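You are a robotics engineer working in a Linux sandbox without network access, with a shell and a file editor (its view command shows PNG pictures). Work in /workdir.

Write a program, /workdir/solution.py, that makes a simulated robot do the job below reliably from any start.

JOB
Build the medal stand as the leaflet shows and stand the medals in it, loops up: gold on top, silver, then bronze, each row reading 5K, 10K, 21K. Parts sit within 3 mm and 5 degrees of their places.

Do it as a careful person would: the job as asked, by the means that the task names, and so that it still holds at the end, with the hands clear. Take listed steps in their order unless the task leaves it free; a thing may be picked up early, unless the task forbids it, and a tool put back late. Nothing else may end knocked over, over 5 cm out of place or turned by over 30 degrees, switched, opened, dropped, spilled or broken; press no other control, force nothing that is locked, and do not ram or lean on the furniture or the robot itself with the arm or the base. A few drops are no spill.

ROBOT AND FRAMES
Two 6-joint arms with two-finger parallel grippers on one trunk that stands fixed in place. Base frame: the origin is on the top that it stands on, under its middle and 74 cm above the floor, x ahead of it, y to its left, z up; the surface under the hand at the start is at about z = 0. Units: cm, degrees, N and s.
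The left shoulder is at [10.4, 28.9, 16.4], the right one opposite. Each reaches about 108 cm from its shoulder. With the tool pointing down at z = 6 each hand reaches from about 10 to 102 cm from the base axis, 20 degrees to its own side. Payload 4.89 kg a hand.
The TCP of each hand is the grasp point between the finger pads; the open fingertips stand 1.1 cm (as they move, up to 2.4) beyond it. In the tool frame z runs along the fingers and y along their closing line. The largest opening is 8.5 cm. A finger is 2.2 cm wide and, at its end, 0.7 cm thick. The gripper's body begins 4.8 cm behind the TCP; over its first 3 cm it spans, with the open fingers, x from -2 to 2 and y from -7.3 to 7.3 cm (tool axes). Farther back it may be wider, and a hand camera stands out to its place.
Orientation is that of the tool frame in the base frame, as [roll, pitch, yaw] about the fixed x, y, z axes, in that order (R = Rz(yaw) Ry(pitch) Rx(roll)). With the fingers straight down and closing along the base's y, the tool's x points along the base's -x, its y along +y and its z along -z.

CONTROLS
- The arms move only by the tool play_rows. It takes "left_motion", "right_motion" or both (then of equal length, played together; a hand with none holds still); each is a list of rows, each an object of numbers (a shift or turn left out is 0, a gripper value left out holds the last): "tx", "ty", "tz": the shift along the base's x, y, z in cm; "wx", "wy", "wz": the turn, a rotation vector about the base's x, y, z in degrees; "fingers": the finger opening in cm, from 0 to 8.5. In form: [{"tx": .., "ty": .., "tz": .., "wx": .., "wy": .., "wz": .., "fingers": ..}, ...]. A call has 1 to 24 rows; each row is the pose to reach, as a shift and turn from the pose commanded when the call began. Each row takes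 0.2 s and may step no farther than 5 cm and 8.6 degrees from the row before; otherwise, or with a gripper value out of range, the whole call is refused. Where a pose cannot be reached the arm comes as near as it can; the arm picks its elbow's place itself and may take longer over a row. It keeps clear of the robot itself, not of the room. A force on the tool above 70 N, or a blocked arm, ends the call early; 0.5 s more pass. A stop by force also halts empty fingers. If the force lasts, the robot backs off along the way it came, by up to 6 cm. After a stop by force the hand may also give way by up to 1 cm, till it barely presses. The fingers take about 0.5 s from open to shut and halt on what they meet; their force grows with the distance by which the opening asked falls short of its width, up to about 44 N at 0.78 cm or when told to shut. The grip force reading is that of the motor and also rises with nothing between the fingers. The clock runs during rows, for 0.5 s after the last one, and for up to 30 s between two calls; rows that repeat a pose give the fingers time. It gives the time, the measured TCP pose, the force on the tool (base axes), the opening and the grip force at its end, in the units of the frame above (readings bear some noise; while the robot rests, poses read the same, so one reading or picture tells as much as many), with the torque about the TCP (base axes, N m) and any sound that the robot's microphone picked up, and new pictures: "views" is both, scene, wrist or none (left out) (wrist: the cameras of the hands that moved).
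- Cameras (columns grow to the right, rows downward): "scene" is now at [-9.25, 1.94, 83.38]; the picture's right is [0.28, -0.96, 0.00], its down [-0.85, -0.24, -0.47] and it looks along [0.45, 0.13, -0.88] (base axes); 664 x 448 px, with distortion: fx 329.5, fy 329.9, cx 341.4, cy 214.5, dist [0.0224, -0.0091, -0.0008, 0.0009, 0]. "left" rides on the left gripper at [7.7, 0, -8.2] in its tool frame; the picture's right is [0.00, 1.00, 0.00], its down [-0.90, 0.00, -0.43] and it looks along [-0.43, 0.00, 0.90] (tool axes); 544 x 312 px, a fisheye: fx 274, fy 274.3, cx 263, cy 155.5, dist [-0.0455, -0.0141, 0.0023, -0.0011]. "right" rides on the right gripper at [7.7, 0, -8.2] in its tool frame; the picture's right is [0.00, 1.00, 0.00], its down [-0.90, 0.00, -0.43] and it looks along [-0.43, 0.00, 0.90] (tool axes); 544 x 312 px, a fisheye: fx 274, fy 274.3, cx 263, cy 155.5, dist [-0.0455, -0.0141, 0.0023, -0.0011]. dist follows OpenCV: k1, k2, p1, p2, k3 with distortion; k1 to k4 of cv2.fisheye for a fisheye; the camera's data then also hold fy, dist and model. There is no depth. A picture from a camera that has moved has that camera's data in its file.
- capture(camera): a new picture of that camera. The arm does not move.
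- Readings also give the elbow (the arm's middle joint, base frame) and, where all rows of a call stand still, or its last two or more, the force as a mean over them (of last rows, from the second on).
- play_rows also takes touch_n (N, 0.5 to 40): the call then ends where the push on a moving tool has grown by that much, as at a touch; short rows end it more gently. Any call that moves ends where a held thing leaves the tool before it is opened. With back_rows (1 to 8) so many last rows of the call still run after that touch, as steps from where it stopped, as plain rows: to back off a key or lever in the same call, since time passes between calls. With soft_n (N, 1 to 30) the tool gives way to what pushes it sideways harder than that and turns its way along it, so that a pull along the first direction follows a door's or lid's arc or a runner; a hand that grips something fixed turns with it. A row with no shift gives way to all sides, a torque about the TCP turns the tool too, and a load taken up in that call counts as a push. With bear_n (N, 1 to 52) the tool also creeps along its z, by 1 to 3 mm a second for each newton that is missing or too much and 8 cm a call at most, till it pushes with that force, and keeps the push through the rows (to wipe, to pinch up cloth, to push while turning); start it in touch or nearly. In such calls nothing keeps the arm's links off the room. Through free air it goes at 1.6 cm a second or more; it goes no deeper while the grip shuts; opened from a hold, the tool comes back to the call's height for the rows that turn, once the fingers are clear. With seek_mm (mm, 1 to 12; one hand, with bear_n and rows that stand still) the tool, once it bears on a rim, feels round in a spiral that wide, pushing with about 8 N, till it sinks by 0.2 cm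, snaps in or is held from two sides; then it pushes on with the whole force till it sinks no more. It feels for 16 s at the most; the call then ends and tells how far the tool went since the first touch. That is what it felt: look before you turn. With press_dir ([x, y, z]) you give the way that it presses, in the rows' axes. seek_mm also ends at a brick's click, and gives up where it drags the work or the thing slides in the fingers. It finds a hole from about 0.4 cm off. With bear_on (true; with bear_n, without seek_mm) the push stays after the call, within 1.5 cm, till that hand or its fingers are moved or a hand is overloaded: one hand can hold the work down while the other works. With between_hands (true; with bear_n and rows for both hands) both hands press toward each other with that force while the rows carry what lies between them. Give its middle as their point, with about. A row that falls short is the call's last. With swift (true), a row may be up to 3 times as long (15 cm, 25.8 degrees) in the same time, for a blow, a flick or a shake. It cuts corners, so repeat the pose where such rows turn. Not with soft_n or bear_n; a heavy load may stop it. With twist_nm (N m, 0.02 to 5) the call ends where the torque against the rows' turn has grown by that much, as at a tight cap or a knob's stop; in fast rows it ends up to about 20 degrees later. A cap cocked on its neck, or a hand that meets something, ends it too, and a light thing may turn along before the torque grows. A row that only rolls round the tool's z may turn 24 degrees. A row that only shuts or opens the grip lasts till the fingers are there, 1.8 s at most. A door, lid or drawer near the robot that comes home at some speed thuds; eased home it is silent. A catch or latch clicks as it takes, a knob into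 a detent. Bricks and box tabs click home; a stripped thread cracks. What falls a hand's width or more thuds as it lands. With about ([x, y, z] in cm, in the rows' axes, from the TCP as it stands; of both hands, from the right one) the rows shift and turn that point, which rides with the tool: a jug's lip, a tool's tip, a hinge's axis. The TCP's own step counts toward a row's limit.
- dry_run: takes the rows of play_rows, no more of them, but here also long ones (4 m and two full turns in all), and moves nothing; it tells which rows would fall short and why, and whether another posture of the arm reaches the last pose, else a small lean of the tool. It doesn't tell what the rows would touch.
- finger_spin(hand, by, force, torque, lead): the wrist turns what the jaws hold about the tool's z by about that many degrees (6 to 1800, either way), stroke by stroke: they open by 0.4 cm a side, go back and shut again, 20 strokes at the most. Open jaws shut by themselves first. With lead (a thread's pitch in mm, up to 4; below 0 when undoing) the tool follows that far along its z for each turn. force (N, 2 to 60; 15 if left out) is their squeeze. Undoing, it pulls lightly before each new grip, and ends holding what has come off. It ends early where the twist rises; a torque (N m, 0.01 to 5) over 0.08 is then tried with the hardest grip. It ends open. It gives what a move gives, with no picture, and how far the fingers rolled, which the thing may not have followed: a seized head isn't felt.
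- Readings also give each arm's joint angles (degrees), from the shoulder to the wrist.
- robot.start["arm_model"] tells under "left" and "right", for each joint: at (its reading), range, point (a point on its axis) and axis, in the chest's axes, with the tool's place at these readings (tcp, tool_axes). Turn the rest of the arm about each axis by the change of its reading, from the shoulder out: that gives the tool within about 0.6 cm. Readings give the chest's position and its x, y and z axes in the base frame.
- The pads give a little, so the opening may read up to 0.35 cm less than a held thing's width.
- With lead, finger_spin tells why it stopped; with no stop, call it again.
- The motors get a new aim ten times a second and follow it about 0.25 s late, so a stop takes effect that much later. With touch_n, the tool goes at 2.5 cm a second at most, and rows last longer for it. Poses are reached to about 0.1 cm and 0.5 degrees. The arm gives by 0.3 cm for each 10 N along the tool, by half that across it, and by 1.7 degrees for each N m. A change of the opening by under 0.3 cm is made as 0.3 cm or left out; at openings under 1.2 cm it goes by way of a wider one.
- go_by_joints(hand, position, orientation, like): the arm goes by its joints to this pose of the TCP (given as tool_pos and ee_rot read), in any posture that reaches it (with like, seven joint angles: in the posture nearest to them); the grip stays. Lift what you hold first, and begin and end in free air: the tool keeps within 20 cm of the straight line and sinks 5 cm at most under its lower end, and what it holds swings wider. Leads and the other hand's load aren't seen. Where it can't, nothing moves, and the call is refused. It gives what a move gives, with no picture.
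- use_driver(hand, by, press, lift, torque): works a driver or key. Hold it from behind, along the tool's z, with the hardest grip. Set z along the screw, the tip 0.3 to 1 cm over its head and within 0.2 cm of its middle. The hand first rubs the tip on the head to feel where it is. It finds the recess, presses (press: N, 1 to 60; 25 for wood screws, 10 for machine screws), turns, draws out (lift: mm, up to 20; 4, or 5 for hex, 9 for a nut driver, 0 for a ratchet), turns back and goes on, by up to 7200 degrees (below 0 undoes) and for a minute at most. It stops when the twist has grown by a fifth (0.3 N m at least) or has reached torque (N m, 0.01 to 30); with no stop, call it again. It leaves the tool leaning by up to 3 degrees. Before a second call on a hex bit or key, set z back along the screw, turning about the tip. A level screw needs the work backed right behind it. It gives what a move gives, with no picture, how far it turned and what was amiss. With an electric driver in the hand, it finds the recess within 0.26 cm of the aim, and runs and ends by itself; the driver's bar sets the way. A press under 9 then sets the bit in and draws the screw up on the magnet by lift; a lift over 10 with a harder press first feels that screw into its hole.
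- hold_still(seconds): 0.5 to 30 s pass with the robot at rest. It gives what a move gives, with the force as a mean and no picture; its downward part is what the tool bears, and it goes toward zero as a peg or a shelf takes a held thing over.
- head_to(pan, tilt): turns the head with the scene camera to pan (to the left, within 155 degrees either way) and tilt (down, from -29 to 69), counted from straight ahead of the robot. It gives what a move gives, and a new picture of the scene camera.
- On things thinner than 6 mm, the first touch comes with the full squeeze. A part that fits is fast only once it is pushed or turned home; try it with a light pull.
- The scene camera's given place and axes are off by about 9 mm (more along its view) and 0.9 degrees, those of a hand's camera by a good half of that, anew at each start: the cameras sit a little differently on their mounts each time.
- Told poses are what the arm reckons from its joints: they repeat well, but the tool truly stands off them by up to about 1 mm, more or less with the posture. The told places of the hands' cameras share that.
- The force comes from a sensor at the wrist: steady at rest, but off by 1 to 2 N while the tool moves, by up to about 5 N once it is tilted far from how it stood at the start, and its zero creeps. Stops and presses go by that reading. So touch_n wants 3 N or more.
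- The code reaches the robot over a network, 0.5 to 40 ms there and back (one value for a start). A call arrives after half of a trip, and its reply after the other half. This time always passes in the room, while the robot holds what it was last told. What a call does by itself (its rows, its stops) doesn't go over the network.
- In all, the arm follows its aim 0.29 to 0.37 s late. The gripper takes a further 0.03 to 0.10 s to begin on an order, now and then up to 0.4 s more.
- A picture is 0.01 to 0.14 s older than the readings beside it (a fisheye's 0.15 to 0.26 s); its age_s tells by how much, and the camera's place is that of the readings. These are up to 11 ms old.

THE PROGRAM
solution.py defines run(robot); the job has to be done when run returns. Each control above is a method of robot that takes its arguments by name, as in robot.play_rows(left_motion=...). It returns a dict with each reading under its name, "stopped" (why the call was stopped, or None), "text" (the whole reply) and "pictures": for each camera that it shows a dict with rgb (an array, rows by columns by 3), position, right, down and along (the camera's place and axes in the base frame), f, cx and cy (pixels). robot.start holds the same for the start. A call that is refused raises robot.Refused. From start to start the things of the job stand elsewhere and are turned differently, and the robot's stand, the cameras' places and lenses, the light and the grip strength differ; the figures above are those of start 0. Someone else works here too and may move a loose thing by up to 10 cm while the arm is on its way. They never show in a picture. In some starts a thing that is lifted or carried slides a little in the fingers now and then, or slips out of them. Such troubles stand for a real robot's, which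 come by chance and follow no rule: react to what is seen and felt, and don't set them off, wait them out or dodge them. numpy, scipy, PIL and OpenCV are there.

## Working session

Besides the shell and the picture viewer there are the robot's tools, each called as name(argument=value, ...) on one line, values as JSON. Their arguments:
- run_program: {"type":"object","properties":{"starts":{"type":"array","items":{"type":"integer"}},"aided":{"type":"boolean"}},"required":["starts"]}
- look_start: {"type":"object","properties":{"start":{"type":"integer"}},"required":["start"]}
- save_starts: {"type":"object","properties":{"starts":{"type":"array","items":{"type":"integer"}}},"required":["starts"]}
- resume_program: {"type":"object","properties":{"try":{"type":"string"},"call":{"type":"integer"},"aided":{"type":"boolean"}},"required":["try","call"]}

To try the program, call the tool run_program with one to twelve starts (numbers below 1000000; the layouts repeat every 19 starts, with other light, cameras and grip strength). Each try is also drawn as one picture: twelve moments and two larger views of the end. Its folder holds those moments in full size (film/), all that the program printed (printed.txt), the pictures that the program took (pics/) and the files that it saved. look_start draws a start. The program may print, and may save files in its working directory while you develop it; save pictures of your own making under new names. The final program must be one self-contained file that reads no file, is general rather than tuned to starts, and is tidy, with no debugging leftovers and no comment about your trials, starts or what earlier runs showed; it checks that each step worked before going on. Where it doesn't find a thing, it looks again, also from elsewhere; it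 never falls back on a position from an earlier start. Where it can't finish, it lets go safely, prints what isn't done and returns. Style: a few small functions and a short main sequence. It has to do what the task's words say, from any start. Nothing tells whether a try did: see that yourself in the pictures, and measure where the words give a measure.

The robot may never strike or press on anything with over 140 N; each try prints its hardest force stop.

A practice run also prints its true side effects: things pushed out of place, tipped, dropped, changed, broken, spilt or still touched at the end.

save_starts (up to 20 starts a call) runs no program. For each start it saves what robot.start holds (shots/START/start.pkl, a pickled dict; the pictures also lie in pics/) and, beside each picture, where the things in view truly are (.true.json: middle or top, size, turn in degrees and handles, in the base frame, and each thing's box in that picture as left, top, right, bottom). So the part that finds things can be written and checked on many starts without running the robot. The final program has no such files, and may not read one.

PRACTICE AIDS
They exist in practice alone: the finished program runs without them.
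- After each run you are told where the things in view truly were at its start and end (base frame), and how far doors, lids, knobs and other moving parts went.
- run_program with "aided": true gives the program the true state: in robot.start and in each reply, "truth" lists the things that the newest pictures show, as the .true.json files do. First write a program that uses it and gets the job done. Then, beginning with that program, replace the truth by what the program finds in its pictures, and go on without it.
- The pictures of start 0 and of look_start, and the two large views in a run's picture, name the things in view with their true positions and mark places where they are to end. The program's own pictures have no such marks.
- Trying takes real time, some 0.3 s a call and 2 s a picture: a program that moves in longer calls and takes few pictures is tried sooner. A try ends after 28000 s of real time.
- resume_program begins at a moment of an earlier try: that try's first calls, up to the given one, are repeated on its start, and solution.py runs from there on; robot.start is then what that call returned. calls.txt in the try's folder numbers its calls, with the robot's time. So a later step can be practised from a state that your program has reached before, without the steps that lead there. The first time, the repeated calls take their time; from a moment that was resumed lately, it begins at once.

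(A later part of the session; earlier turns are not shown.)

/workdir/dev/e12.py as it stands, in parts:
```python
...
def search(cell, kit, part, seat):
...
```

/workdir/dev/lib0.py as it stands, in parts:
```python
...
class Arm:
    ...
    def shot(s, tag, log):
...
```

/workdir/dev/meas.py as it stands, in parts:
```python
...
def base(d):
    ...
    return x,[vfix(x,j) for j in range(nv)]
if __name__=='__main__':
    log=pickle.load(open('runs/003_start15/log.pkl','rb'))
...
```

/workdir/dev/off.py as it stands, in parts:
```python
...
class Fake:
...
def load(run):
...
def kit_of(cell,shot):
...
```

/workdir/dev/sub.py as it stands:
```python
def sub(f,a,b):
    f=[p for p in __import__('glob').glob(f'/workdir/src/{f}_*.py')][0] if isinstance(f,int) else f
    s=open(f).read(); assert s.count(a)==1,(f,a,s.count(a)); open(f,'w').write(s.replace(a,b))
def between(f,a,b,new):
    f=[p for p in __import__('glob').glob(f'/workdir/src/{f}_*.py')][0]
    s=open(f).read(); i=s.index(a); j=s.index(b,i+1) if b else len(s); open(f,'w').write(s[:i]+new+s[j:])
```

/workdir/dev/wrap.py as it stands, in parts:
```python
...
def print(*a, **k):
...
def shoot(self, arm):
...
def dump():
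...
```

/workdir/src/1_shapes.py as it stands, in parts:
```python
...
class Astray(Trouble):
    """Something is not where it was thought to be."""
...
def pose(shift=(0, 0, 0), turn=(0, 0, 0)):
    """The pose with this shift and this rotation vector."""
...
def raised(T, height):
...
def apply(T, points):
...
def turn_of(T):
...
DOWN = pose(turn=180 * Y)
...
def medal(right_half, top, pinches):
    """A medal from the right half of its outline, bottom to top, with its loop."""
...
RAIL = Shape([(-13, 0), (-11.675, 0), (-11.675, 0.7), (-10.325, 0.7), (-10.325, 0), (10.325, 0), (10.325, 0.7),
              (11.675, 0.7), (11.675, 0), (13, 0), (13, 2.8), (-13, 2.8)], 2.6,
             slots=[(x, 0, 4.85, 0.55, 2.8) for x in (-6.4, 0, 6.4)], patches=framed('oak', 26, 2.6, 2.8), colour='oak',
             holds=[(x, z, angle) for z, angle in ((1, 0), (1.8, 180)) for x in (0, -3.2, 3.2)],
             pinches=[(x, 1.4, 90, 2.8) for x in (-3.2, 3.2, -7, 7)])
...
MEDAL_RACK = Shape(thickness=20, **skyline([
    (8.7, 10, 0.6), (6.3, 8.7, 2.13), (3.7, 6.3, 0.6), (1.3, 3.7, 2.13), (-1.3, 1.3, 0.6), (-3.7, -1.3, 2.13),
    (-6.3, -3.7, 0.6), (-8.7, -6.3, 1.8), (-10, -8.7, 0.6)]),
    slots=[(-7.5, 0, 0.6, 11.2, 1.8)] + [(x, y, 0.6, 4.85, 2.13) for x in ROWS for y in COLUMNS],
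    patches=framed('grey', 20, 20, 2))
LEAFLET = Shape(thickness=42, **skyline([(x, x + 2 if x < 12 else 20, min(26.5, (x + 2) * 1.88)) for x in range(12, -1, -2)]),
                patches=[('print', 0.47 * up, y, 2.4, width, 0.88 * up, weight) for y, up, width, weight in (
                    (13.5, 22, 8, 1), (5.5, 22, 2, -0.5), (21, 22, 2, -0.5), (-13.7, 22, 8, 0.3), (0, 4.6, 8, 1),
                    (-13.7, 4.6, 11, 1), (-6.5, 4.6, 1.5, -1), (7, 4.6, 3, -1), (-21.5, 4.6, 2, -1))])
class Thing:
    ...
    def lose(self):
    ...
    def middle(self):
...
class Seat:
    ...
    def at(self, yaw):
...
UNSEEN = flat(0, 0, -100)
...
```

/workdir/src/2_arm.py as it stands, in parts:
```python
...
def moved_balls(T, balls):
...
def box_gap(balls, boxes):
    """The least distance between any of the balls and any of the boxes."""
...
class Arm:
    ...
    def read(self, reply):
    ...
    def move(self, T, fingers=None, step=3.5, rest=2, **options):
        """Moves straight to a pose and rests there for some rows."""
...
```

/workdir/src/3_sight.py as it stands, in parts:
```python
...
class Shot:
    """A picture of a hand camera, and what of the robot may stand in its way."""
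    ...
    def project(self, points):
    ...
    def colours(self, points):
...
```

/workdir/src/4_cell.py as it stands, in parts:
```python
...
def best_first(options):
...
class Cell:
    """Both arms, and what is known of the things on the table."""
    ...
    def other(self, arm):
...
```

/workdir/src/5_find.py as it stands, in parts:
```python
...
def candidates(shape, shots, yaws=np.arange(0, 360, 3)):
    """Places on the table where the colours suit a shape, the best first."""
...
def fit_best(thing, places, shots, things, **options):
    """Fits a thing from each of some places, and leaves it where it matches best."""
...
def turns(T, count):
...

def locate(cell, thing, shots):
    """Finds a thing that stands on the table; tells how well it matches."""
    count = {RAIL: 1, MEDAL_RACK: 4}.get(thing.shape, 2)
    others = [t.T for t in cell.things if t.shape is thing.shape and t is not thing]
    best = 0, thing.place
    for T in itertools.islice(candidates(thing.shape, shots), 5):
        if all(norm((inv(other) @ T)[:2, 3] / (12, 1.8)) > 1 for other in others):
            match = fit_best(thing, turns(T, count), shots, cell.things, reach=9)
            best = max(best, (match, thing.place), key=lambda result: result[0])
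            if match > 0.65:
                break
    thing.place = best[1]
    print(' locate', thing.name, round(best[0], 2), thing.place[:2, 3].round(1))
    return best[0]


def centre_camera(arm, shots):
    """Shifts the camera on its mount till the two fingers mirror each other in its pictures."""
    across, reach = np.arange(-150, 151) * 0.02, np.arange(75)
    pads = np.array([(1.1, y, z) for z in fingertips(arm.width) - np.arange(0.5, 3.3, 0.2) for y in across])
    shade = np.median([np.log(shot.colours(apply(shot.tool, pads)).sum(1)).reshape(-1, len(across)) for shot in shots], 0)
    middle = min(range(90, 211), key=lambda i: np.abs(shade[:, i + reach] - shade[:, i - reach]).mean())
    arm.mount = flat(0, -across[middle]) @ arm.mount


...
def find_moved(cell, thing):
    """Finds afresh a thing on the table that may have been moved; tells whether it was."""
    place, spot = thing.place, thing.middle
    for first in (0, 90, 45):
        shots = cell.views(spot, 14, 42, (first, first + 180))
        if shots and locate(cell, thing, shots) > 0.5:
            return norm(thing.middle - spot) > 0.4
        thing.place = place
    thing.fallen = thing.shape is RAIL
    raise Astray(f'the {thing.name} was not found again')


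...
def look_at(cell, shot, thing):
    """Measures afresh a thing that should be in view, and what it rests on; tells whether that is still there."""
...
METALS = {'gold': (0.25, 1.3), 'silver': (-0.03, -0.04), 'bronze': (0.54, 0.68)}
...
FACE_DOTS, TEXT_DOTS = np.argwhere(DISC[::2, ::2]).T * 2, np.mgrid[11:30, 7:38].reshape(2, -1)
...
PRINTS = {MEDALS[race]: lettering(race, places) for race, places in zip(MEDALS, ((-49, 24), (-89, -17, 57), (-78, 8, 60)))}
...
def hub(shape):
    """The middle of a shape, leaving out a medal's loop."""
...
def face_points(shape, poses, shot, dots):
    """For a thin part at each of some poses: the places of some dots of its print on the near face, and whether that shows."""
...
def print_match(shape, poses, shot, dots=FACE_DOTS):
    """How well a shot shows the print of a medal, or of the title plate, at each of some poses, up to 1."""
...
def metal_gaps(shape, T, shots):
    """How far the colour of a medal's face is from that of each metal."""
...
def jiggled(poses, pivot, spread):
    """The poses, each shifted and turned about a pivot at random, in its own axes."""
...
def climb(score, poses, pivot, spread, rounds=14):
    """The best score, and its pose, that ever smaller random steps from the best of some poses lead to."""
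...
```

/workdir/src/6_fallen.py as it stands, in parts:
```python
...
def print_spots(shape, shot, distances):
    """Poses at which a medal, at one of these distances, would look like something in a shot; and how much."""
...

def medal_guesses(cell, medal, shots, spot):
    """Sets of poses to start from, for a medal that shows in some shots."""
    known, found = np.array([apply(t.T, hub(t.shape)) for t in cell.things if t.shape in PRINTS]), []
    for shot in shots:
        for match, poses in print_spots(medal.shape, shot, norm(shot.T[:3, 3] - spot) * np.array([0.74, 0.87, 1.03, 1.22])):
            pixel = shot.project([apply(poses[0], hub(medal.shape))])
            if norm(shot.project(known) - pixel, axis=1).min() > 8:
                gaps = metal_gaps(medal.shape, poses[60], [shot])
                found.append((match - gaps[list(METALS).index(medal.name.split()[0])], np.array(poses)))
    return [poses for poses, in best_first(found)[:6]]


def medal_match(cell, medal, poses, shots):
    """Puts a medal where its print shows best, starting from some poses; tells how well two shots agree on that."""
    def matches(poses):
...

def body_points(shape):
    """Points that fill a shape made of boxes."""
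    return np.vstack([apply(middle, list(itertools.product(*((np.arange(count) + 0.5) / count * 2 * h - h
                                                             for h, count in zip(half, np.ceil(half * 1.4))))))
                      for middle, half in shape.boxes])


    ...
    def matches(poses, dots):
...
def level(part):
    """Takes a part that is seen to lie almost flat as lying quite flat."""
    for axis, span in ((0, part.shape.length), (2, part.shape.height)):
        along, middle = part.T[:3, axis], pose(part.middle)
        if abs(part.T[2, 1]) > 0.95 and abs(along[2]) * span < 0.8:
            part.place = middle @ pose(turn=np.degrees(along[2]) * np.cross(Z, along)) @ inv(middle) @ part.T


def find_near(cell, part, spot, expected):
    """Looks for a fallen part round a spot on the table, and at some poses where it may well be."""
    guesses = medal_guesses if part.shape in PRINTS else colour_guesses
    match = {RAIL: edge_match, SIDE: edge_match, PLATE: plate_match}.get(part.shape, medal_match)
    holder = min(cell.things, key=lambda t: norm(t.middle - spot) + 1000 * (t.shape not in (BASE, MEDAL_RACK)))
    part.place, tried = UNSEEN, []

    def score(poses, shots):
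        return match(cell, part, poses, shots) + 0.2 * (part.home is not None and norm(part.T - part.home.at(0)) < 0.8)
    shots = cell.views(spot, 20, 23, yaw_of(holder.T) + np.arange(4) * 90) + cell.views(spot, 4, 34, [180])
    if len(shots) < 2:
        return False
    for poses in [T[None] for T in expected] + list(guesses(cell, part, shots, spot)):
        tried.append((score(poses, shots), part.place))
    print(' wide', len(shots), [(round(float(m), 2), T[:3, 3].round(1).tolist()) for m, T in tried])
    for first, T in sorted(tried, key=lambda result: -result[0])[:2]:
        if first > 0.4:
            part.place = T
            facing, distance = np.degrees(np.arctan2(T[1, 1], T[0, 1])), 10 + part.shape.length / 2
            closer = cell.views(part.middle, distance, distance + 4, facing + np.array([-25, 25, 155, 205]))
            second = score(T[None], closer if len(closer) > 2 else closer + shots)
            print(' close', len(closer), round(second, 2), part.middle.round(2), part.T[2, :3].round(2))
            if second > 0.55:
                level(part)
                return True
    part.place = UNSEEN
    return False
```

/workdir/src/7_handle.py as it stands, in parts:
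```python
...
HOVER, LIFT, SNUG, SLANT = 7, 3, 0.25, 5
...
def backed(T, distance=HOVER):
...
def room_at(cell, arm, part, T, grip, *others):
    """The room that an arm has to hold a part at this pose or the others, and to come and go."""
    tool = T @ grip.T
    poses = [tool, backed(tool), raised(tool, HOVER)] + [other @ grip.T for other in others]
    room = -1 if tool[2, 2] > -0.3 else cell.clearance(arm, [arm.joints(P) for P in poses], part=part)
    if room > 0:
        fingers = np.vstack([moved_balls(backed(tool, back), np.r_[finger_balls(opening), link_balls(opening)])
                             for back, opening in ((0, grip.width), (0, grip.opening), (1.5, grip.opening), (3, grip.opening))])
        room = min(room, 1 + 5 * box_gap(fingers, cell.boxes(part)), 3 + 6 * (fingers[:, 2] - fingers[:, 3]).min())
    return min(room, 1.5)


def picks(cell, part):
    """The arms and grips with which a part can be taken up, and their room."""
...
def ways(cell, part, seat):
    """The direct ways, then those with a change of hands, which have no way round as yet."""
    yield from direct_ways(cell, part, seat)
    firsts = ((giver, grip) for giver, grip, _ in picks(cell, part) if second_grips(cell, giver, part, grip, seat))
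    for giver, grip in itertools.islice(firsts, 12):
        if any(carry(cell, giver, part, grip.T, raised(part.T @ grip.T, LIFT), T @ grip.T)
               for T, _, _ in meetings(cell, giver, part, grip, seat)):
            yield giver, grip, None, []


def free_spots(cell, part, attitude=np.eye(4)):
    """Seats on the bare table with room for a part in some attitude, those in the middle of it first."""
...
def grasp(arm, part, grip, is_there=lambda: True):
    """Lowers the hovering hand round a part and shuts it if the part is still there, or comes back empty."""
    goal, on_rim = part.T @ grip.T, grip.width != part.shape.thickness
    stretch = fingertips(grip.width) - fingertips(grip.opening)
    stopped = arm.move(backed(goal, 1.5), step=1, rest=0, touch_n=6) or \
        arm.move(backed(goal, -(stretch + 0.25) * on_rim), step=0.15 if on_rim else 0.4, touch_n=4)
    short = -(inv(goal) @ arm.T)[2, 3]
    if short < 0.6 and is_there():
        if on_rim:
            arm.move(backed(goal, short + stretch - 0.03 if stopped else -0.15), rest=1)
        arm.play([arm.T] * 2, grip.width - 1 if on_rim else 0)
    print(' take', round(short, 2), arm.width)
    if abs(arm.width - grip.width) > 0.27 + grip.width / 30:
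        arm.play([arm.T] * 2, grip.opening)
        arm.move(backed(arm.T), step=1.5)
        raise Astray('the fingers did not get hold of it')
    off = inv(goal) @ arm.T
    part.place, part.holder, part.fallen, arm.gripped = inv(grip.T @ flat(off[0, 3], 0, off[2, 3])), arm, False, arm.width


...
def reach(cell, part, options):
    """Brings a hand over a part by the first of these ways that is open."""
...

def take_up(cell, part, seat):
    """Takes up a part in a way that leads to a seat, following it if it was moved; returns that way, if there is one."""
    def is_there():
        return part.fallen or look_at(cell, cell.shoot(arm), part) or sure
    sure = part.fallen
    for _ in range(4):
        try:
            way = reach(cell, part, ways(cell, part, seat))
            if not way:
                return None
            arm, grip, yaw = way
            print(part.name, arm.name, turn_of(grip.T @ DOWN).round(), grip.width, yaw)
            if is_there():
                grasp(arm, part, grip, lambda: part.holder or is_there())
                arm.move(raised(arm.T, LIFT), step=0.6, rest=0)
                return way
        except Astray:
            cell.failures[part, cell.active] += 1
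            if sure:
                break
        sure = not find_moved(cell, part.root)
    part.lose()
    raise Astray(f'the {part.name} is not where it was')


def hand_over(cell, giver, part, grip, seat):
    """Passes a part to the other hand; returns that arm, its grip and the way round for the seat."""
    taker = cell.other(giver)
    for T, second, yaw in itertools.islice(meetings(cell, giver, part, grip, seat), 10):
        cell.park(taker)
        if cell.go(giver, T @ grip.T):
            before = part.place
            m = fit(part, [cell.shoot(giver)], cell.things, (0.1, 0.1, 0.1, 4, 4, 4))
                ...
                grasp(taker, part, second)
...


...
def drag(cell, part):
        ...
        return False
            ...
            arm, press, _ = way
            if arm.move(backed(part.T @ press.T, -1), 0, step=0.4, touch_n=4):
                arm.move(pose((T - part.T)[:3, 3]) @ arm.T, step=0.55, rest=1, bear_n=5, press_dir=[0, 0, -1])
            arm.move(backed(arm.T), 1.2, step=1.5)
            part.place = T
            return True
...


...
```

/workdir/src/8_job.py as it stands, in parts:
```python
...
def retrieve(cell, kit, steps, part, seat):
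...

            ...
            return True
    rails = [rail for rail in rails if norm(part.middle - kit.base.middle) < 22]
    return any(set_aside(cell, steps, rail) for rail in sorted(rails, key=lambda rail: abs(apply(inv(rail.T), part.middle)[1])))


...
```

View /workdir/pics/m.png

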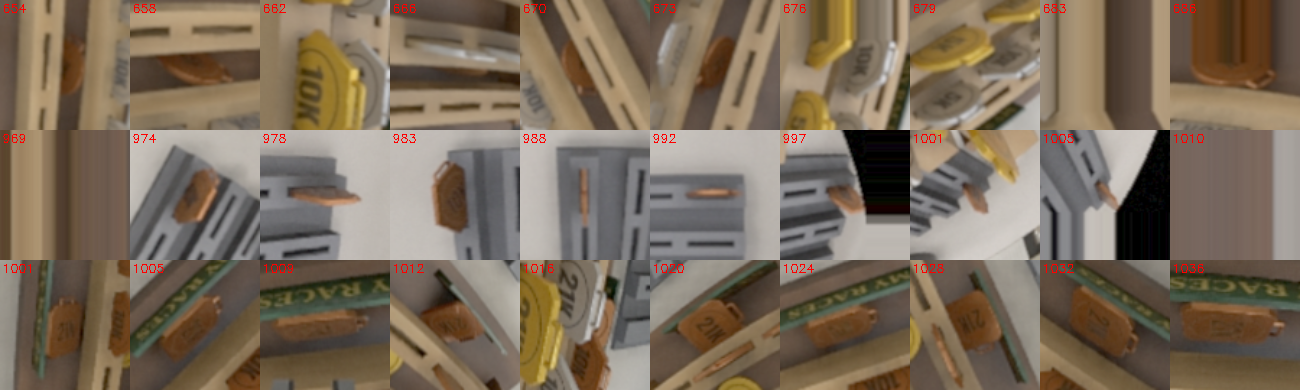

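```bash
cd /workdir && grep -h "locate" runs/017*/dbg.txt | awk '$1>90' | sed 's/\[.*//' | cut -d' ' -f2- | sort | tr -s ' ' | tr '\n' ';' | sed 's/ locate//g' | cut -c1-900; echo; python3 - <<'EOF'
exec(open('/workdir/dev/sub.py').read())
sub(6,"abs(along[2]) * span < 0.8","abs(along[2]) * span < 0.35")
between(5,"def locate(","def centre_camera",'''def locate(cell, thing, shots, within=np.inf):
    """Finds a thing that stands on the table, within some distance of where it was; tells how well it matches."""
    count = {RAIL: 1, MEDAL_RACK: 4}.get(thing.shape, 2)
    taken = cell.boxes(thing, *(t for t in cell.things if t.shape is LEAFLET))
    before, best = thing.place, (0, thing.place)
    for T in itertools.islice(candidates(thing.shape, shots), 5):
        if norm((T - before)[:3, 3]) < within and box_gap(moved_balls(T, np.array([(0, 0, 1, 0.5)])), taken) > 0:
            match = fit_best(thing, turns(T, count), shots, cell.things, reach=9)
            best = max(best, (match, thing.place), key=lambda result: result[0])
            if match > 0.65:
                break
    thing.place = best[1]
    print(' locate', thing.name, round(best[0], 2), thing.place[:2, 3].round(1))
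    return best[0]


''')
sub(5,"locate(cell, thing, shots) > 0.5:","locate(cell, thing, shots, 22) > 0.5:")
sub(5,"    thing.fallen = thing.shape is RAIL\n","")
between(7,"def take_up(","def hand_over",'''def try_taking(cell, part, seat, sure):
    """Takes up a part in a way that leads to a seat, if there is one; unless sure of its place, it looks first."""
    def is_there():
        return part.fallen or look_at(cell, cell.shoot(arm), part) or sure
    way = reach(cell, part, ways(cell, part, seat))
    if way:
        arm, grip, yaw = way
        print(part.name, arm.name, turn_of(grip.T @ DOWN).round(), grip.width, yaw)
        if not is_there():
            raise Astray('it is not there')
        grasp(arm, part, grip, lambda: part.holder or is_there())
        arm.move(raised(arm.T, LIFT), step=0.6, rest=0)
    return way


def take_up(cell, part, seat):
    """Takes up a part, following it if it was moved; returns the way to the seat, if there is one."""
    sure = part.fallen
    with contextlib.suppress(Astray):
        for _ in range(4):
            with contextlib.suppress(Astray):
                return try_taking(cell, part, seat, sure)
            cell.failures[part, cell.active] += 1
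            if sure:
                break
            sure = not find_moved(cell, part.root)
    part.lose()
    raise Astray(f'the {part.name} is not where it was')


''')
sub(7,'''    """The direct ways, then those with a change of hands, which have no way round as yet."""''','''    """The direct ways; then, with no way round as yet, those with a change of hands, or any that gets a fallen part out."""''')
sub(7,'''            yield giver, grip, None, []
''','''            yield giver, grip, None, []
    if part.fallen:
        yield from ((arm, grip, None, []) for arm, grip, _ in picks(cell, part)[:6])
''')
sub(7,'''        room = min(room, 1 + 5 * box_gap(fingers, cell.boxes(part)), 3 + 6''','''        caution = 0.3 * part.fallen * min(2, cell.failures[part, arm] + cell.failures[part, cell.other(arm)])
        boxes = [(middle, half + caution * (X + Y)) for middle, half in cell.boxes(part)]
        room = min(room, 1 + 5 * box_gap(fingers, boxes), 3 + 6''')
sub(7,"-(stretch + 0.25) * on_rim","-(stretch + 0.6) * on_rim")
sub(7,"if stopped else -0.15)","if stopped else -0.4)")
sub(7,"arm.move(backed(part.T @ press.T, -1), 0, step=0.4, touch_n=4)","arm.move(backed(part.T @ press.T, -1), step=0.4, touch_n=4)")
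sub(7,"arm.move(backed(arm.T), 1.2, step=1.5)\n            part.place = T","arm.move(backed(arm.T), step=1.5)\n            part.place = T")
sub(8,"if norm(part.middle - kit.base.middle) < 22]","if norm((part.middle - kit.base.middle)[:2]) < 22]")
sub(6,"    for poses in [T[None] for T in expected] + list(","    rolls = [pose(hub(part.shape), roll * Y) @ pose(-hub(part.shape)) for roll in range(0, 360, 15 if part.shape in PRINTS else 360)]\n    for poses in [T @ rolls for T in expected] + list(")
EOF
cat > dev/t63.py <<'EOF'
exec(open('/workdir/dev/off.py').read())
# replay wide/close stages of logged searches
import re
key = {'5K': 'round', '10K': 'six sided', '21K': 'square'}
for run in sys.argv[1:]:
    L,cell,shots=load('runs/'+run); lines=open('runs/'+run+'/dbg.txt').read().split('\n'); done=collections.Counter()
    for i,l in enumerate(lines):
        if ' wide ' not in l: continue
        f=next(x for x in lines[i:] if 'FOUND' in x); name=re.search(r'FOUND \w+ (.*?) \[',f)[1]; truth=np.array(eval(re.search(r'\[\((\[.*?\])',f)[1]))
        if 'medal' not in name: continue
        done[name,tuple(truth)]+=1
        if done[name,tuple(truth)]>2: continue
        n,c=int(l.split()[0]),int(l.split()[2]); S=[s for s in shots if s.log['n']<=n][-c:]
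        kit=kit_of(cell,S[-1]); part=[t for t in kit.medals if t.name==name][0]; part.lose(); part.place=UNSEEN
        C=[]
        if ' close ' in lines[i+1]:
            n2,c2=int(lines[i+1].split()[0]),int(lines[i+1].split()[2]); C=[s for s in shots if n<s.log['n']<=n2]
        for s in S+C: s.arm.mount=s.log['mount']
        spot=np.mean([s.T[:3,3] for s in S],0)*(1,1,0)+4*Z
        rolls = [pose(hub(part.shape), roll * Y) @ pose(-hub(part.shape)) for roll in range(0, 360, 15)]
        res=[(medal_match(cell,part,P,S),norm(part.middle-truth),part.T) for P in [part.home.at(0)@rolls]+list(medal_guesses(cell,part,S,spot))]
        good=max([r for r in res if r[1]<1],default=None,key=lambda r:r[0]); bad=max([r for r in res if r[1]>=1],key=lambda r:r[0],default=(0,0,UNSEEN))
        out=f'{run[4:]} {n} {name[:-6]} true {good[0] if good else 0:.2f} false {bad[0]:.2f}'
        if good and C:
            for U in (C,C+S): out+=f' | {medal_match(cell,part,good[2][None],U):.2f} {norm(part.middle-truth):.2f}'
        if C: out+=f' | false all {medal_match(cell,part,bad[2][None],C+S):.2f} {norm(part.middle-truth):.1f}'
        print(out,flush=True)
EOF
(OMP_NUM_THREADS=1 python3 dev/t63.py 020_start28 020_start30 > /tmp/a.txt 2>&1 &  OMP_NUM_THREADS=1 python3 dev/t63.py 020_start29 020_start2 > /tmp/b.txt 2>&1; wait); cat /tmp/a.txt /tmp/b.txt | cut -c1-130 | head -60
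```

```text
 base 0 ; base 0.28 ; base 0.35 ; base 0.54 ; base 0.75 ; base 0.77 ; base 0.79 ; base 0.81 ; base 0.83 ; base 0.83 ; base 0.83 ; base 0.85 ; base 0.85 ; base 0.86 ; base 0.86 ; base 0.87 ; base 0.9 ; base 0.92 ; base 0.95 ; medal rack 0.81 ; medal rack 0.82 ; medal rack 0.84 ; medal rack 0.89 ; medal rack 0.89 ; medal rack 0.91 ; medal rack 0.93 ; medal rack 0.96 ; rail 0.88 ; rail 0.89 ; rail 0.91 ; rail 0.91 ; rail 0.93 ; rail 0.95 ;
Still running in the background as job /tmp/bash_jobs.1000/253647002a7f (pid 2793).
```

```bash
cat /tmp/a.txt /tmp/b.txt | cut -c1-130 | head -60; top -bn1 | head -12
```

```text
start28 352 gold 5K true 0.85 false 0.00 | 0.87 0.09 | 0.89 0.09 | false all 0.00 25.3
start28 406 gold 5K true 0.64 false 0.00 | 0.50 0.71 | 0.63 0.74 | false all 0.00 26.3
start28 762 silver 21K true 0.91 false 0.42 | 0.93 0.09 | 0.94 0.07 | false all 0.46 7.7
start28 806 silver 21K true 0.91 false 0.45 | 0.93 0.07 | 0.94 0.06 | false all 0.47 8.6
start28 919 bronze 10K true 0.80 false 0.56 | 0.80 0.17 | 0.81 0.14 | false all 0.55 23.6
start28 1028 bronze 21K true 0.80 false 0.52 | 0.54 0.09 | 0.80 0.10 | false all 0.54 9.5
start28 1080 bronze 21K true 0.77 false 0.55 | 0.46 0.14 | 0.77 0.08 | false all 0.54 8.6
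start28 1292 bronze 21K true 0.75 false 0.57 | 0.91 0.06 | 0.91 0.04 | false all 0.57 10.0
start28 1342 bronze 21K true 0.82 false 0.56 | 0.87 0.11 | 0.85 0.07 | false all 0.57 8.8
start30 394 gold 10K true 0.69 false 0.00 | 0.76 0.13 | 0.76 0.12 | false all 0.00 26.7
start30 466 gold 21K true 0.86 false 0.00 | 0.94 0.12 | 0.94 0.10 | false all 0.00 16.5
start30 622 bronze 5K true 0.53 false 0.51 | 0.56 0.20 | 0.59 0.19 | false all 0.51 33.1
start30 673 bronze 5K true 0.00 false 0.56 | false all 0.56 15.3
start30 719 bronze 5K true 0.00 false 0.59 | false all 0.59 10.2
start29 368 gold 5K true 0.94 false 0.00 | 0.95 0.17 | 0.95 0.16 | false all 0.00 16.8
start29 460 gold 10K true 0.78 false 0.56 | 0.65 0.06 | 0.77 0.07 | false all 0.55 10.4
start29 507 gold 10K true 0.84 false 0.00 | 0.89 0.17 | 0.89 0.12 | false all 0.00 28.8
start29 556 gold 10K true 0.85 false 0.00 | 0.90 0.14 | 0.89 0.09 | false all 0.00 29.6
start29 740 gold 21K true 0.92 false 0.00 | 0.95 0.08 | 0.95 0.10 | false all 0.00 9.5
start29 876 silver 21K true 0.93 false 0.51 | 0.96 0.08 | 0.97 0.08 | false all 0.00 2.5
start2 399 gold 21K true 0.77 false 0.00 | 0.76 0.05 | 0.78 0.07 | false all 0.00 19.5
start2 488 silver 10K true 0.79 false 0.58 | 0.85 0.07 | 0.84 0.08 | false all 0.58 16.4
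start2 582 bronze 5K true 0.92 false 0.43 | 0.92 0.04 | 0.95 0.04 | false all 0.43 9.3
start2 693 bronze 21K true 0.85 false 0.45 | 0.83 0.04 | 0.87 0.04 | false all 0.45 11.0
top - 23:45:13 up  2:28,  0 users,  load average: 1.00, 1.36, 1.26
Tasks: 84 total, 2 running, 82 sleep, 0 d-sleep, 0 stopped, 0 zombie
%Cpu(s): 50.0 us,  0.0 sy,  0.0 ni, 50.0 id,  0.0 wa,  0.0 hi,  0.0 si,  0.0 st 
MiB Mem :   3984.7 total,   2251.6 free,   1756.0 used,    202.3 buff/cache     
MiB Swap:      0.0 total,      0.0 free,      0.0 used.   2228.7 avail Mem 

  PID USER      PR  NI    VIRT    RES    SHR S  %CPU  %MEM     TIME+ COMMAND
 2807 agent     20   0 1869760   1.4g  59656 R 104.3  36.5  16:26.67 python3.13
    1 root      10 -10   65584  13336  10124 S   0.0   0.3   0:28.12 process_a+
    2 root      20   0       0      0      0 S   0.0   0.0   0:00.00 kthreadd
    3 root      20   0       0      0      0 S   0.0   0.0   0:00.00 pool_work+
    4 root       0 -20       0      0      0 I   0.0   0.0   0:00.00 kworker/R+
```

```bash
cd /workdir && kill -- -$(cat /tmp/bash_jobs.1000/253647002a7f/pid); awk '$1>=590 && $1<=622' runs/020_start30/dbg.txt | cut -c1-120; python3 - <<'EOF'
exec(open('/workdir/dev/sub.py').read())
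between(6,"def medal_guesses","def body_points",'''def shows_other(cell, medal, T, shot):
    """Whether what a shot shows at a medal's pose is one of the other medals."""
    others = [apply(t.T, hub(t.shape)) for t in cell.things if t.shape in PRINTS and t is not medal and not t.fallen]
    return any(norm(shot.project([other]) - shot.project([apply(T, hub(medal.shape))])) < 8 for other in others)


def medal_guesses(cell, medal, shots, spot):
    """Sets of poses to start from, for a medal that shows in some shots."""
    metal, distances = list(METALS).index(medal.name.split()[0]), np.array([0.74, 0.87, 1.03, 1.22])
    found = [(match - metal_gaps(medal.shape, poses[60], [shot])[metal], np.array(poses)) for shot in shots
             for match, poses in print_spots(medal.shape, shot, distances * norm(shot.T[:3, 3] - spot))
             if not shows_other(cell, medal, poses[0], shot)]
    return [poses for poses, in best_first(found)[:6]]


def medal_match(cell, medal, poses, shots):
    """Puts a medal where its print shows best, starting from some poses; tells how well two shots agree on that."""
    def matches(poses):
        return np.array([np.maximum(print_match(medal.shape, poses, shot), 0) for shot in shots])
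    pivot = hub(medal.shape)
    poses = np.r_[poses, jiggled(np.resize(poses, (720, 4, 4)), pivot, (0.07, 0.07, 0.07, 6, 6, 6))]
    medal.place = climb(lambda poses: (matches(poses) ** 3).sum(0), poses, pivot, (0.15, 0.15, 0.15, 7, 7, 7))[1]
    match = matches(medal.T[None])[:, 0] * [not shows_other(cell, medal, medal.T, shot) for shot in shots]
    is_metal = list(METALS)[metal_gaps(medal.shape, medal.T, [shots[match.argmax()]]).argmin()] in medal.name
    return np.sort(match)[-2:].mean() * (is_metal and medal.middle[2] > -0.3)


''')
sub(6,"closer if len(closer) > 2 else closer + shots","closer + shots")
s=open('dev/t63.py').read()
s=s.replace("if done[name,tuple(truth)]>2: continue","if done[name,tuple(truth)]>1 or 'gold' in name: continue").replace("out=f'{run[4:]} {n}","out=f'{run[4:]} home {res[0][0]:.2f} {n}")
open('dev/t63.py','w').write(s)
EOF
(OMP_NUM_THREADS=1 timeout 560 python3 dev/t63.py 020_start30 020_start28 > /tmp/a.txt 2>&1 &  OMP_NUM_THREADS=1 timeout 560 python3 dev/t63.py 020_start29 020_start2 020_start7 > /tmp/b.txt 2>&1; wait); cat /tmp/a.txt /tmp/b.txt | cut -c1-130 | head -60
```

```text
592   look base 0.72 [-0.01  0.04 -0.06]
592   check silver 21K medal True 0.86 [ 0.15 -0.    0.01] [-0.   0.7  0. ]
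596 bronze 5K medal left [ 0. -0.  0.] 0.4 0
597   look medal rack 0.81 [ 0.01 -0.05  0.01]
600  take -0.05 0.4
601 MISHAP it slipped out of the fingers
605   look base 0.79 [0.01 0.06 0.01]
605   check title plate True 0.67 [ 0.02 -0.   -0.02] [ 0.1  1.  -0. ]
605   check rail True 0.91 [ 0.01 -0.01  0.04] [0.5 0.2 0.2]
605   check rail True 0.62 [-0.01 -0.01 -0.02] [ 0.4 -0.1  0.1]
605   check rail True 0.77 [-0.03  0.02  0.03] [-0.3  0.1 -0. ]
605   check silver 10K medal True 0.8 [ 0.03  0.   -0.07] [ 0.  -1.8  0. ]
605   check gold 5K medal True 0.75 [ 0.05 -0.    0.03] [-0.   0.6 -0. ]
605   check gold 10K medal True 0.78 [ 0.12  0.   -0.06] [-0.  -0.9  0. ]
605   check silver 21K medal True 0.82 [ 0.17 -0.   -0.06] [-0.  -0.8 -0. ]
605   check gold 21K medal True 0.81 [-0.11  0.   -0.02] [0.  0.3 0. ]
605   check silver 5K medal True 0.81 [ 0.09  0.   -0.02] [-0.  -0.2 -0. ]
622  wide 5 [(0.0, [24.3, -18.8, 4.7]), (0.0, [32.7, 14.6, 4.1]), (0.71, [25.7, -19.0, 0.6]), (0.5, [29.7, -29.1, 1.9]),
start30 home 0.53 622 bronze 5K true 0.53 false 0.50 | 0.56 0.18 | 0.59 0.21 | false all 0.50 25.5
start30 home 0.00 673 bronze 5K true 0.00 false 0.53 | false all 0.53 13.7
start30 home 0.49 992 bronze 10K true 0.49 false 0.59 | 0.47 1.11 | 0.51 1.00 | false all 0.00 43.4
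start30 home 0.00 1383 bronze 5K true 0.00 false 0.55 | false all 0.55 14.4
start28 home 0.47 762 silver 21K true 0.92 false 0.47 | 0.93 0.08 | 0.94 0.05 | false all 0.47 5.4
start28 home 0.45 806 silver 21K true 0.91 false 0.45 | 0.94 0.08 | 0.94 0.08 | false all 0.45 7.2
start28 home 0.00 919 bronze 10K true 0.80 false 0.53 | 0.80 0.17 | 0.81 0.13 | false all 0.53 23.6
start28 home 0.00 1028 bronze 21K true 0.80 false 0.52 | 0.54 0.10 | 0.80 0.10 | false all 0.54 9.3
start29 home 0.46 876 silver 21K true 0.93 false 0.51 | 0.96 0.08 | 0.97 0.08 | false all 0.51 2.4
start2 home 0.79 488 silver 10K true 0.79 false 0.58 | 0.85 0.08 | 0.85 0.07 | false all 0.58 16.5
start2 home 0.00 582 bronze 5K true 0.92 false 0.33 | 0.92 0.05 | 0.95 0.05 | false all 0.47 10.1
start2 home 0.00 693 bronze 21K true 0.85 false 0.45 | 0.83 0.05 | 0.87 0.05 | false all 0.45 11.0
start7 home 0.00 627 silver 5K true 0.93 false 0.32 | 0.92 0.08 | 0.94 0.07 | false all 0.32 28.8
start7 home 0.42 686 silver 5K true 0.87 false 0.55 | 0.93 0.15 | 0.93 0.15 | false all 0.55 36.9
start7 home 0.43 738 silver 5K true 0.91 false 0.43 | 0.96 0.10 | 0.95 0.12 | false all 0.45 6.9
start7 home 0.42 788 silver 5K true 0.89 false 0.51 | 0.94 0.09 | 0.95 0.08 | false all 0.52 27.8
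```

```bash
cd /workdir && mkdir -p cases && cat > dev/mkcases.py <<'EOF'
exec(open('/workdir/dev/off.py').read())
import re
for run in sys.argv[1:]:
    L,cell,shots=load('runs/'+run); lines=open('runs/'+run+'/dbg.txt').read().split('\n'); done=collections.Counter()
    for i,l in enumerate(lines):
        if ' wide ' not in l: continue
        f=next((x for x in lines[i:] if 'FOUND' in x),None)
        if not f: continue
        name=re.search(r'FOUND \w+ (.*?) \[',f)[1]; truth=np.array(eval(re.search(r'\[\((\[.*?\])',f)[1]))
        if 'medal' not in name: continue
        n,c=int(l.split()[0]),int(l.split()[2]); S=[s for s in shots if s.log['n']<=n][-c:]
        spot=np.mean([s.T[:3,3] for s in S],0)*(1,1,0)+4*Z
        if norm((spot-truth)[:2])>16: continue
        k=name,tuple((truth/2).round()); done[k]+=1
        if done[k]>(2 if 'bronze' in name else 1): continue
        n2=int(lines[i+1].split()[0]) if ' close ' in lines[i+1] else n
        C=[s for s in shots if n<s.log['n']<=n2]
        kit=kit_of(cell,S[-1]); part=[t for t in kit.medals if t.name==name][0]; part.lose(); part.place=UNSEEN
        for s in S+C: s.arm.mount=s.log['mount']
        pickle.dump(dict(start=L['start'],shots=[s.log for s in S+C],nw=len(S),name=name,truth=truth,guesses=medal_guesses(cell,part,S,spot)),open(f'cases/{run}_{n}.pkl','wb'))
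    del L,shots
EOF
(OMP_NUM_THREADS=1 timeout 570 python3 dev/mkcases.py 020_start30 020_start28 > /tmp/a.txt 2>&1 &  OMP_NUM_THREADS=1 timeout 570 python3 dev/mkcases.py 020_start2 020_start29  020_start7 > /tmp/b.txt 2>&1; wait); cat /tmp/a.txt /tmp/b.txt | cut -c1-130 | head; ls cases | wc -l
```

```text
16
```

```bash
cd /workdir && cat > dev/t64.py <<'EOF'
exec(open('/workdir/dev/off.py').read())
def case(f):
    c=pickle.load(open(f,'rb')); cell=Cell(Fake(c['start'])); shots=[]
    for s in c['shots']:
        for a in cell.arms: a.T,a.width=s['arms'][a.name]
        arm=[a for a in cell.arms if a.name==s['arm']][0]; arm.mount=s['mount']
        sh=Shot(s['pic'],arm,cell.other(arm)); sh.log=s; shots.append(sh)
    kit=kit_of(cell,shots[c['nw']-1]); part=[t for t in kit.medals if t.name==c['name']][0]; part.lose(); part.place=UNSEEN
    return c,cell,part,shots[:c['nw']],shots[c['nw']:]
WIDE_TEXT=np.mgrid[11:33,7:38].reshape(2,-1)
BOTH=np.c_[FACE_DOTS,TEXT_DOTS[:,::2]]
def mm(cell, medal, poses, shots, dots):
    def matches(poses,dots):
        return np.array([np.maximum(print_match(medal.shape, poses, shot,dots), 0) for shot in shots])
    pivot = hub(medal.shape)
    poses = np.r_[poses, jiggled(np.resize(poses, (720, 4, 4)), pivot, (0.07, 0.07, 0.07, 6, 6, 6))]
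    medal.place = climb(lambda poses: (matches(poses,dots) ** 3).sum(0), poses, pivot, (0.15, 0.15, 0.15, 7, 7, 7))[1]
    ok=[not shows_other(cell, medal, medal.T, shot) for shot in shots]
    f=matches(medal.T[None],FACE_DOTS)[:, 0]*ok; t=matches(medal.T[None],TEXT_DOTS)[:, 0]*ok
    gaps=np.array([metal_gaps(medal.shape, medal.T, [s]) for s in shots]); k=list(METALS).index(medal.name.split()[0])
    metal=gaps.argmin(1)==k
    top=lambda m:round(float(np.sort(m*metal)[-2:].mean()),2)
    return top(f),top(t),round(float(gaps[(t*metal).argmax(),k]),2),round(float(norm(medal.middle-c['truth'])),1)
if __name__=='__main__':
  for f in sorted(glob.glob('cases/*'))[int(sys.argv[1])::2]:
    c,cell,part,S,C=case(f)
    rolls = [pose(hub(part.shape), roll * Y) @ pose(-hub(part.shape)) for roll in range(0, 360, 15)]
    out=f[15:-4]+' '+c['name'][:-6]
    for dots in (FACE_DOTS,BOTH):
        res=[mm(cell,part,P,S,dots) for P in [part.home.at(0)@rolls]+c['guesses']]
        out+=f" | T {max([r for r in res if r[3]<0.5],default=None,key=lambda r:r[1])} F {max([r for r in res if r[3]>=0.5],default=None,key=lambda r:r[1])}"
    print(out.replace(',',''),flush=True)
EOF
(OMP_NUM_THREADS=1 timeout 570 python3 dev/t64.py 0 > /tmp/a.txt 2>&1 &  OMP_NUM_THREADS=1 timeout 570 python3 dev/t64.py 1 > /tmp/b.txt 2>&1; wait); cat /tmp/a.txt /tmp/b.txt | sort| cut -c1-160 | head -30
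```

```text
28_352 gold 5K | T (0.85 0.92 0.14 0.1) F (0.0 0.0 0.64 24.8) | T (0.85 0.92 0.14 0.1) F (0.0 0.0 0.64 25.4)
29_368 gold 5K | T (0.94 0.95 0.04 0.1) F (0.0 0.0 0.65 16.5) | T (0.94 0.95 0.04 0.1) F (0.0 0.0 0.65 17.6)
29_460 gold 10K | T (0.78 0.84 0.04 0.1) F (0.3 0.3 0.25 10.4) | T (0.78 0.84 0.18 0.1) F (0.31 0.32 0.23 17.0)
29_507 gold 10K | T (0.84 0.88 0.1 0.1) F (0.0 0.0 0.62 29.1) | T (0.84 0.89 0.1 0.1) F (0.0 0.0 0.62 28.6)
29_740 gold 21K | T (0.92 0.92 0.12 0.1) F (0.0 0.0 0.63 9.9) | T (0.92 0.92 0.12 0.1) F (0.0 0.0 0.63 9.7)
2_399 gold 21K | T (0.77 0.85 0.07 0.1) F (0.0 0.0 0.29 20.4) | T (0.76 0.85 0.06 0.1) F (0.0 0.0 0.35 18.0)
2_488 silver 10K | T (0.79 0.85 0.0 0.1) F (0.58 0.57 0.04 16.4) | T (0.79 0.86 0.0 0.1) F (0.58 0.58 0.04 16.5)
2_582 bronze 5K | T (0.92 0.94 0.12 0.0) F (0.32 0.36 0.22 9.7) | T (0.92 0.94 0.12 0.0) F (0.32 0.37 0.24 9.7)
2_693 bronze 21K | T (0.85 0.85 0.13 0.1) F (0.29 0.29 0.19 11.1) | T (0.85 0.85 0.13 0.1) F (0.29 0.3 0.23 11.0)
30_1105 bronze 10K | T None F (0.62 0.6 0.17 22.5) | T None F (0.61 0.6 0.19 22.4)
30_394 gold 10K | T (0.69 0.73 0.04 0.2) F (0.0 0.0 0.51 26.6) | T (0.69 0.73 0.03 0.2) F (0.0 0.0 0.51 26.7)
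30_466 gold 21K | T (0.85 0.87 0.11 0.1) F (0.27 0.28 0.19 11.8) | T (0.86 0.87 0.11 0.1) F (0.27 0.29 0.2 11.8)
30_622 bronze 5K | T (0.53 0.59 0.03 0.1) F (0.47 0.53 0.32 15.8) | T (0.45 0.54 0.04 0.3) F (0.48 0.62 0.29 9.3)
30_673 bronze 5K | T None F (0.55 0.61 0.21 14.1) | T None F (0.53 0.65 0.21 13.7)
30_719 bronze 5K | T None F (0.59 0.61 0.29 10.2) | T None F (0.51 0.65 0.26 11.7)
30_992 bronze 10K | T None F (0.59 0.54 0.03 34.8) | T (0.48 0.53 0.08 0.1) F (0.57 0.57 0.03 34.9)
```

```bash
cd /workdir && cat > dev/t65.py <<'EOF'
__name__='x'
exec(open('/workdir/dev/t64.py').read())
rows=[]
for k in ('30_622','30_673','30_992','2_488'):
    c,cell,part,S,C=case(f'cases/020_start{k}.pkl')
    rolls = [pose(hub(part.shape), roll * Y) @ pose(-hub(part.shape)) for roll in range(0, 360, 15)]
    res=[(mm(cell,part,P,S,BOTH),part.T) for P in [part.home.at(0)@rolls]*2+c['guesses']]
    for sel in ([r for r in res if r[0][3]<0.5],[r for r in res if r[0][3]>=0.5]):
        if not sel: continue
        r,T=max(sel,key=lambda r:r[0][0]); row=[]; print(k,r,[round(float(print_match(part.shape,T[None],s)[0]),2) for s in S])
        dots=np.indices((122,122)).reshape(2,-1)/2-8
        for s in S:
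            pts,_=face_points(part.shape,T[None],s,dots); row.append((255*(np.clip(s.colours(pts[0]),0,255)/255)**0.6).astype(np.uint8).reshape(122,122,3))
        for s in S:
            pts,_=face_points(part.shape,T[None],s,dots); row.append(np.dstack([np.uint8(420*cv2.remap(s.ink,np.float32(s.project(pts[0])).reshape(122,122,2),None,1))]*3))
        rows.append(np.hstack(row))
cv2.imwrite('pics/m.png',np.vstack(rows)[...,::-1])
EOF
OMP_NUM_THREADS=1 python3 dev/t65.py | cut -c1-160 | head -30
```

```text
30_622 (0.45, 0.54, 0.04, 0.3) [0.53, -0.0, 0.37, 0.33, 0.33]
30_622 (0.48, 0.62, 0.28, 9.3) [0.06, 0.4, 0.0, 0.59, 0.37]
30_673 (0.5, 0.6, 0.32, 13.3) [-0.2, 0.08, 0.05, 0.63, 0.37]
30_992 (0.48, 0.53, 0.08, 0.1) [0.49, -0.0, 0.47, -0.0, -0.0]
30_992 (0.59, 0.56, 0.31, 43.6) [0.0, 0.0, 0.0, 0.61, 0.57]
2_488 (0.79, 0.85, 0.0, 0.1) [0.78, -0.0, 0.79, -0.0, -0.0]
2_488 (0.58, 0.58, 0.04, 16.4) [0.53, 0.0, 0.63, -0.1, 0.0]
```

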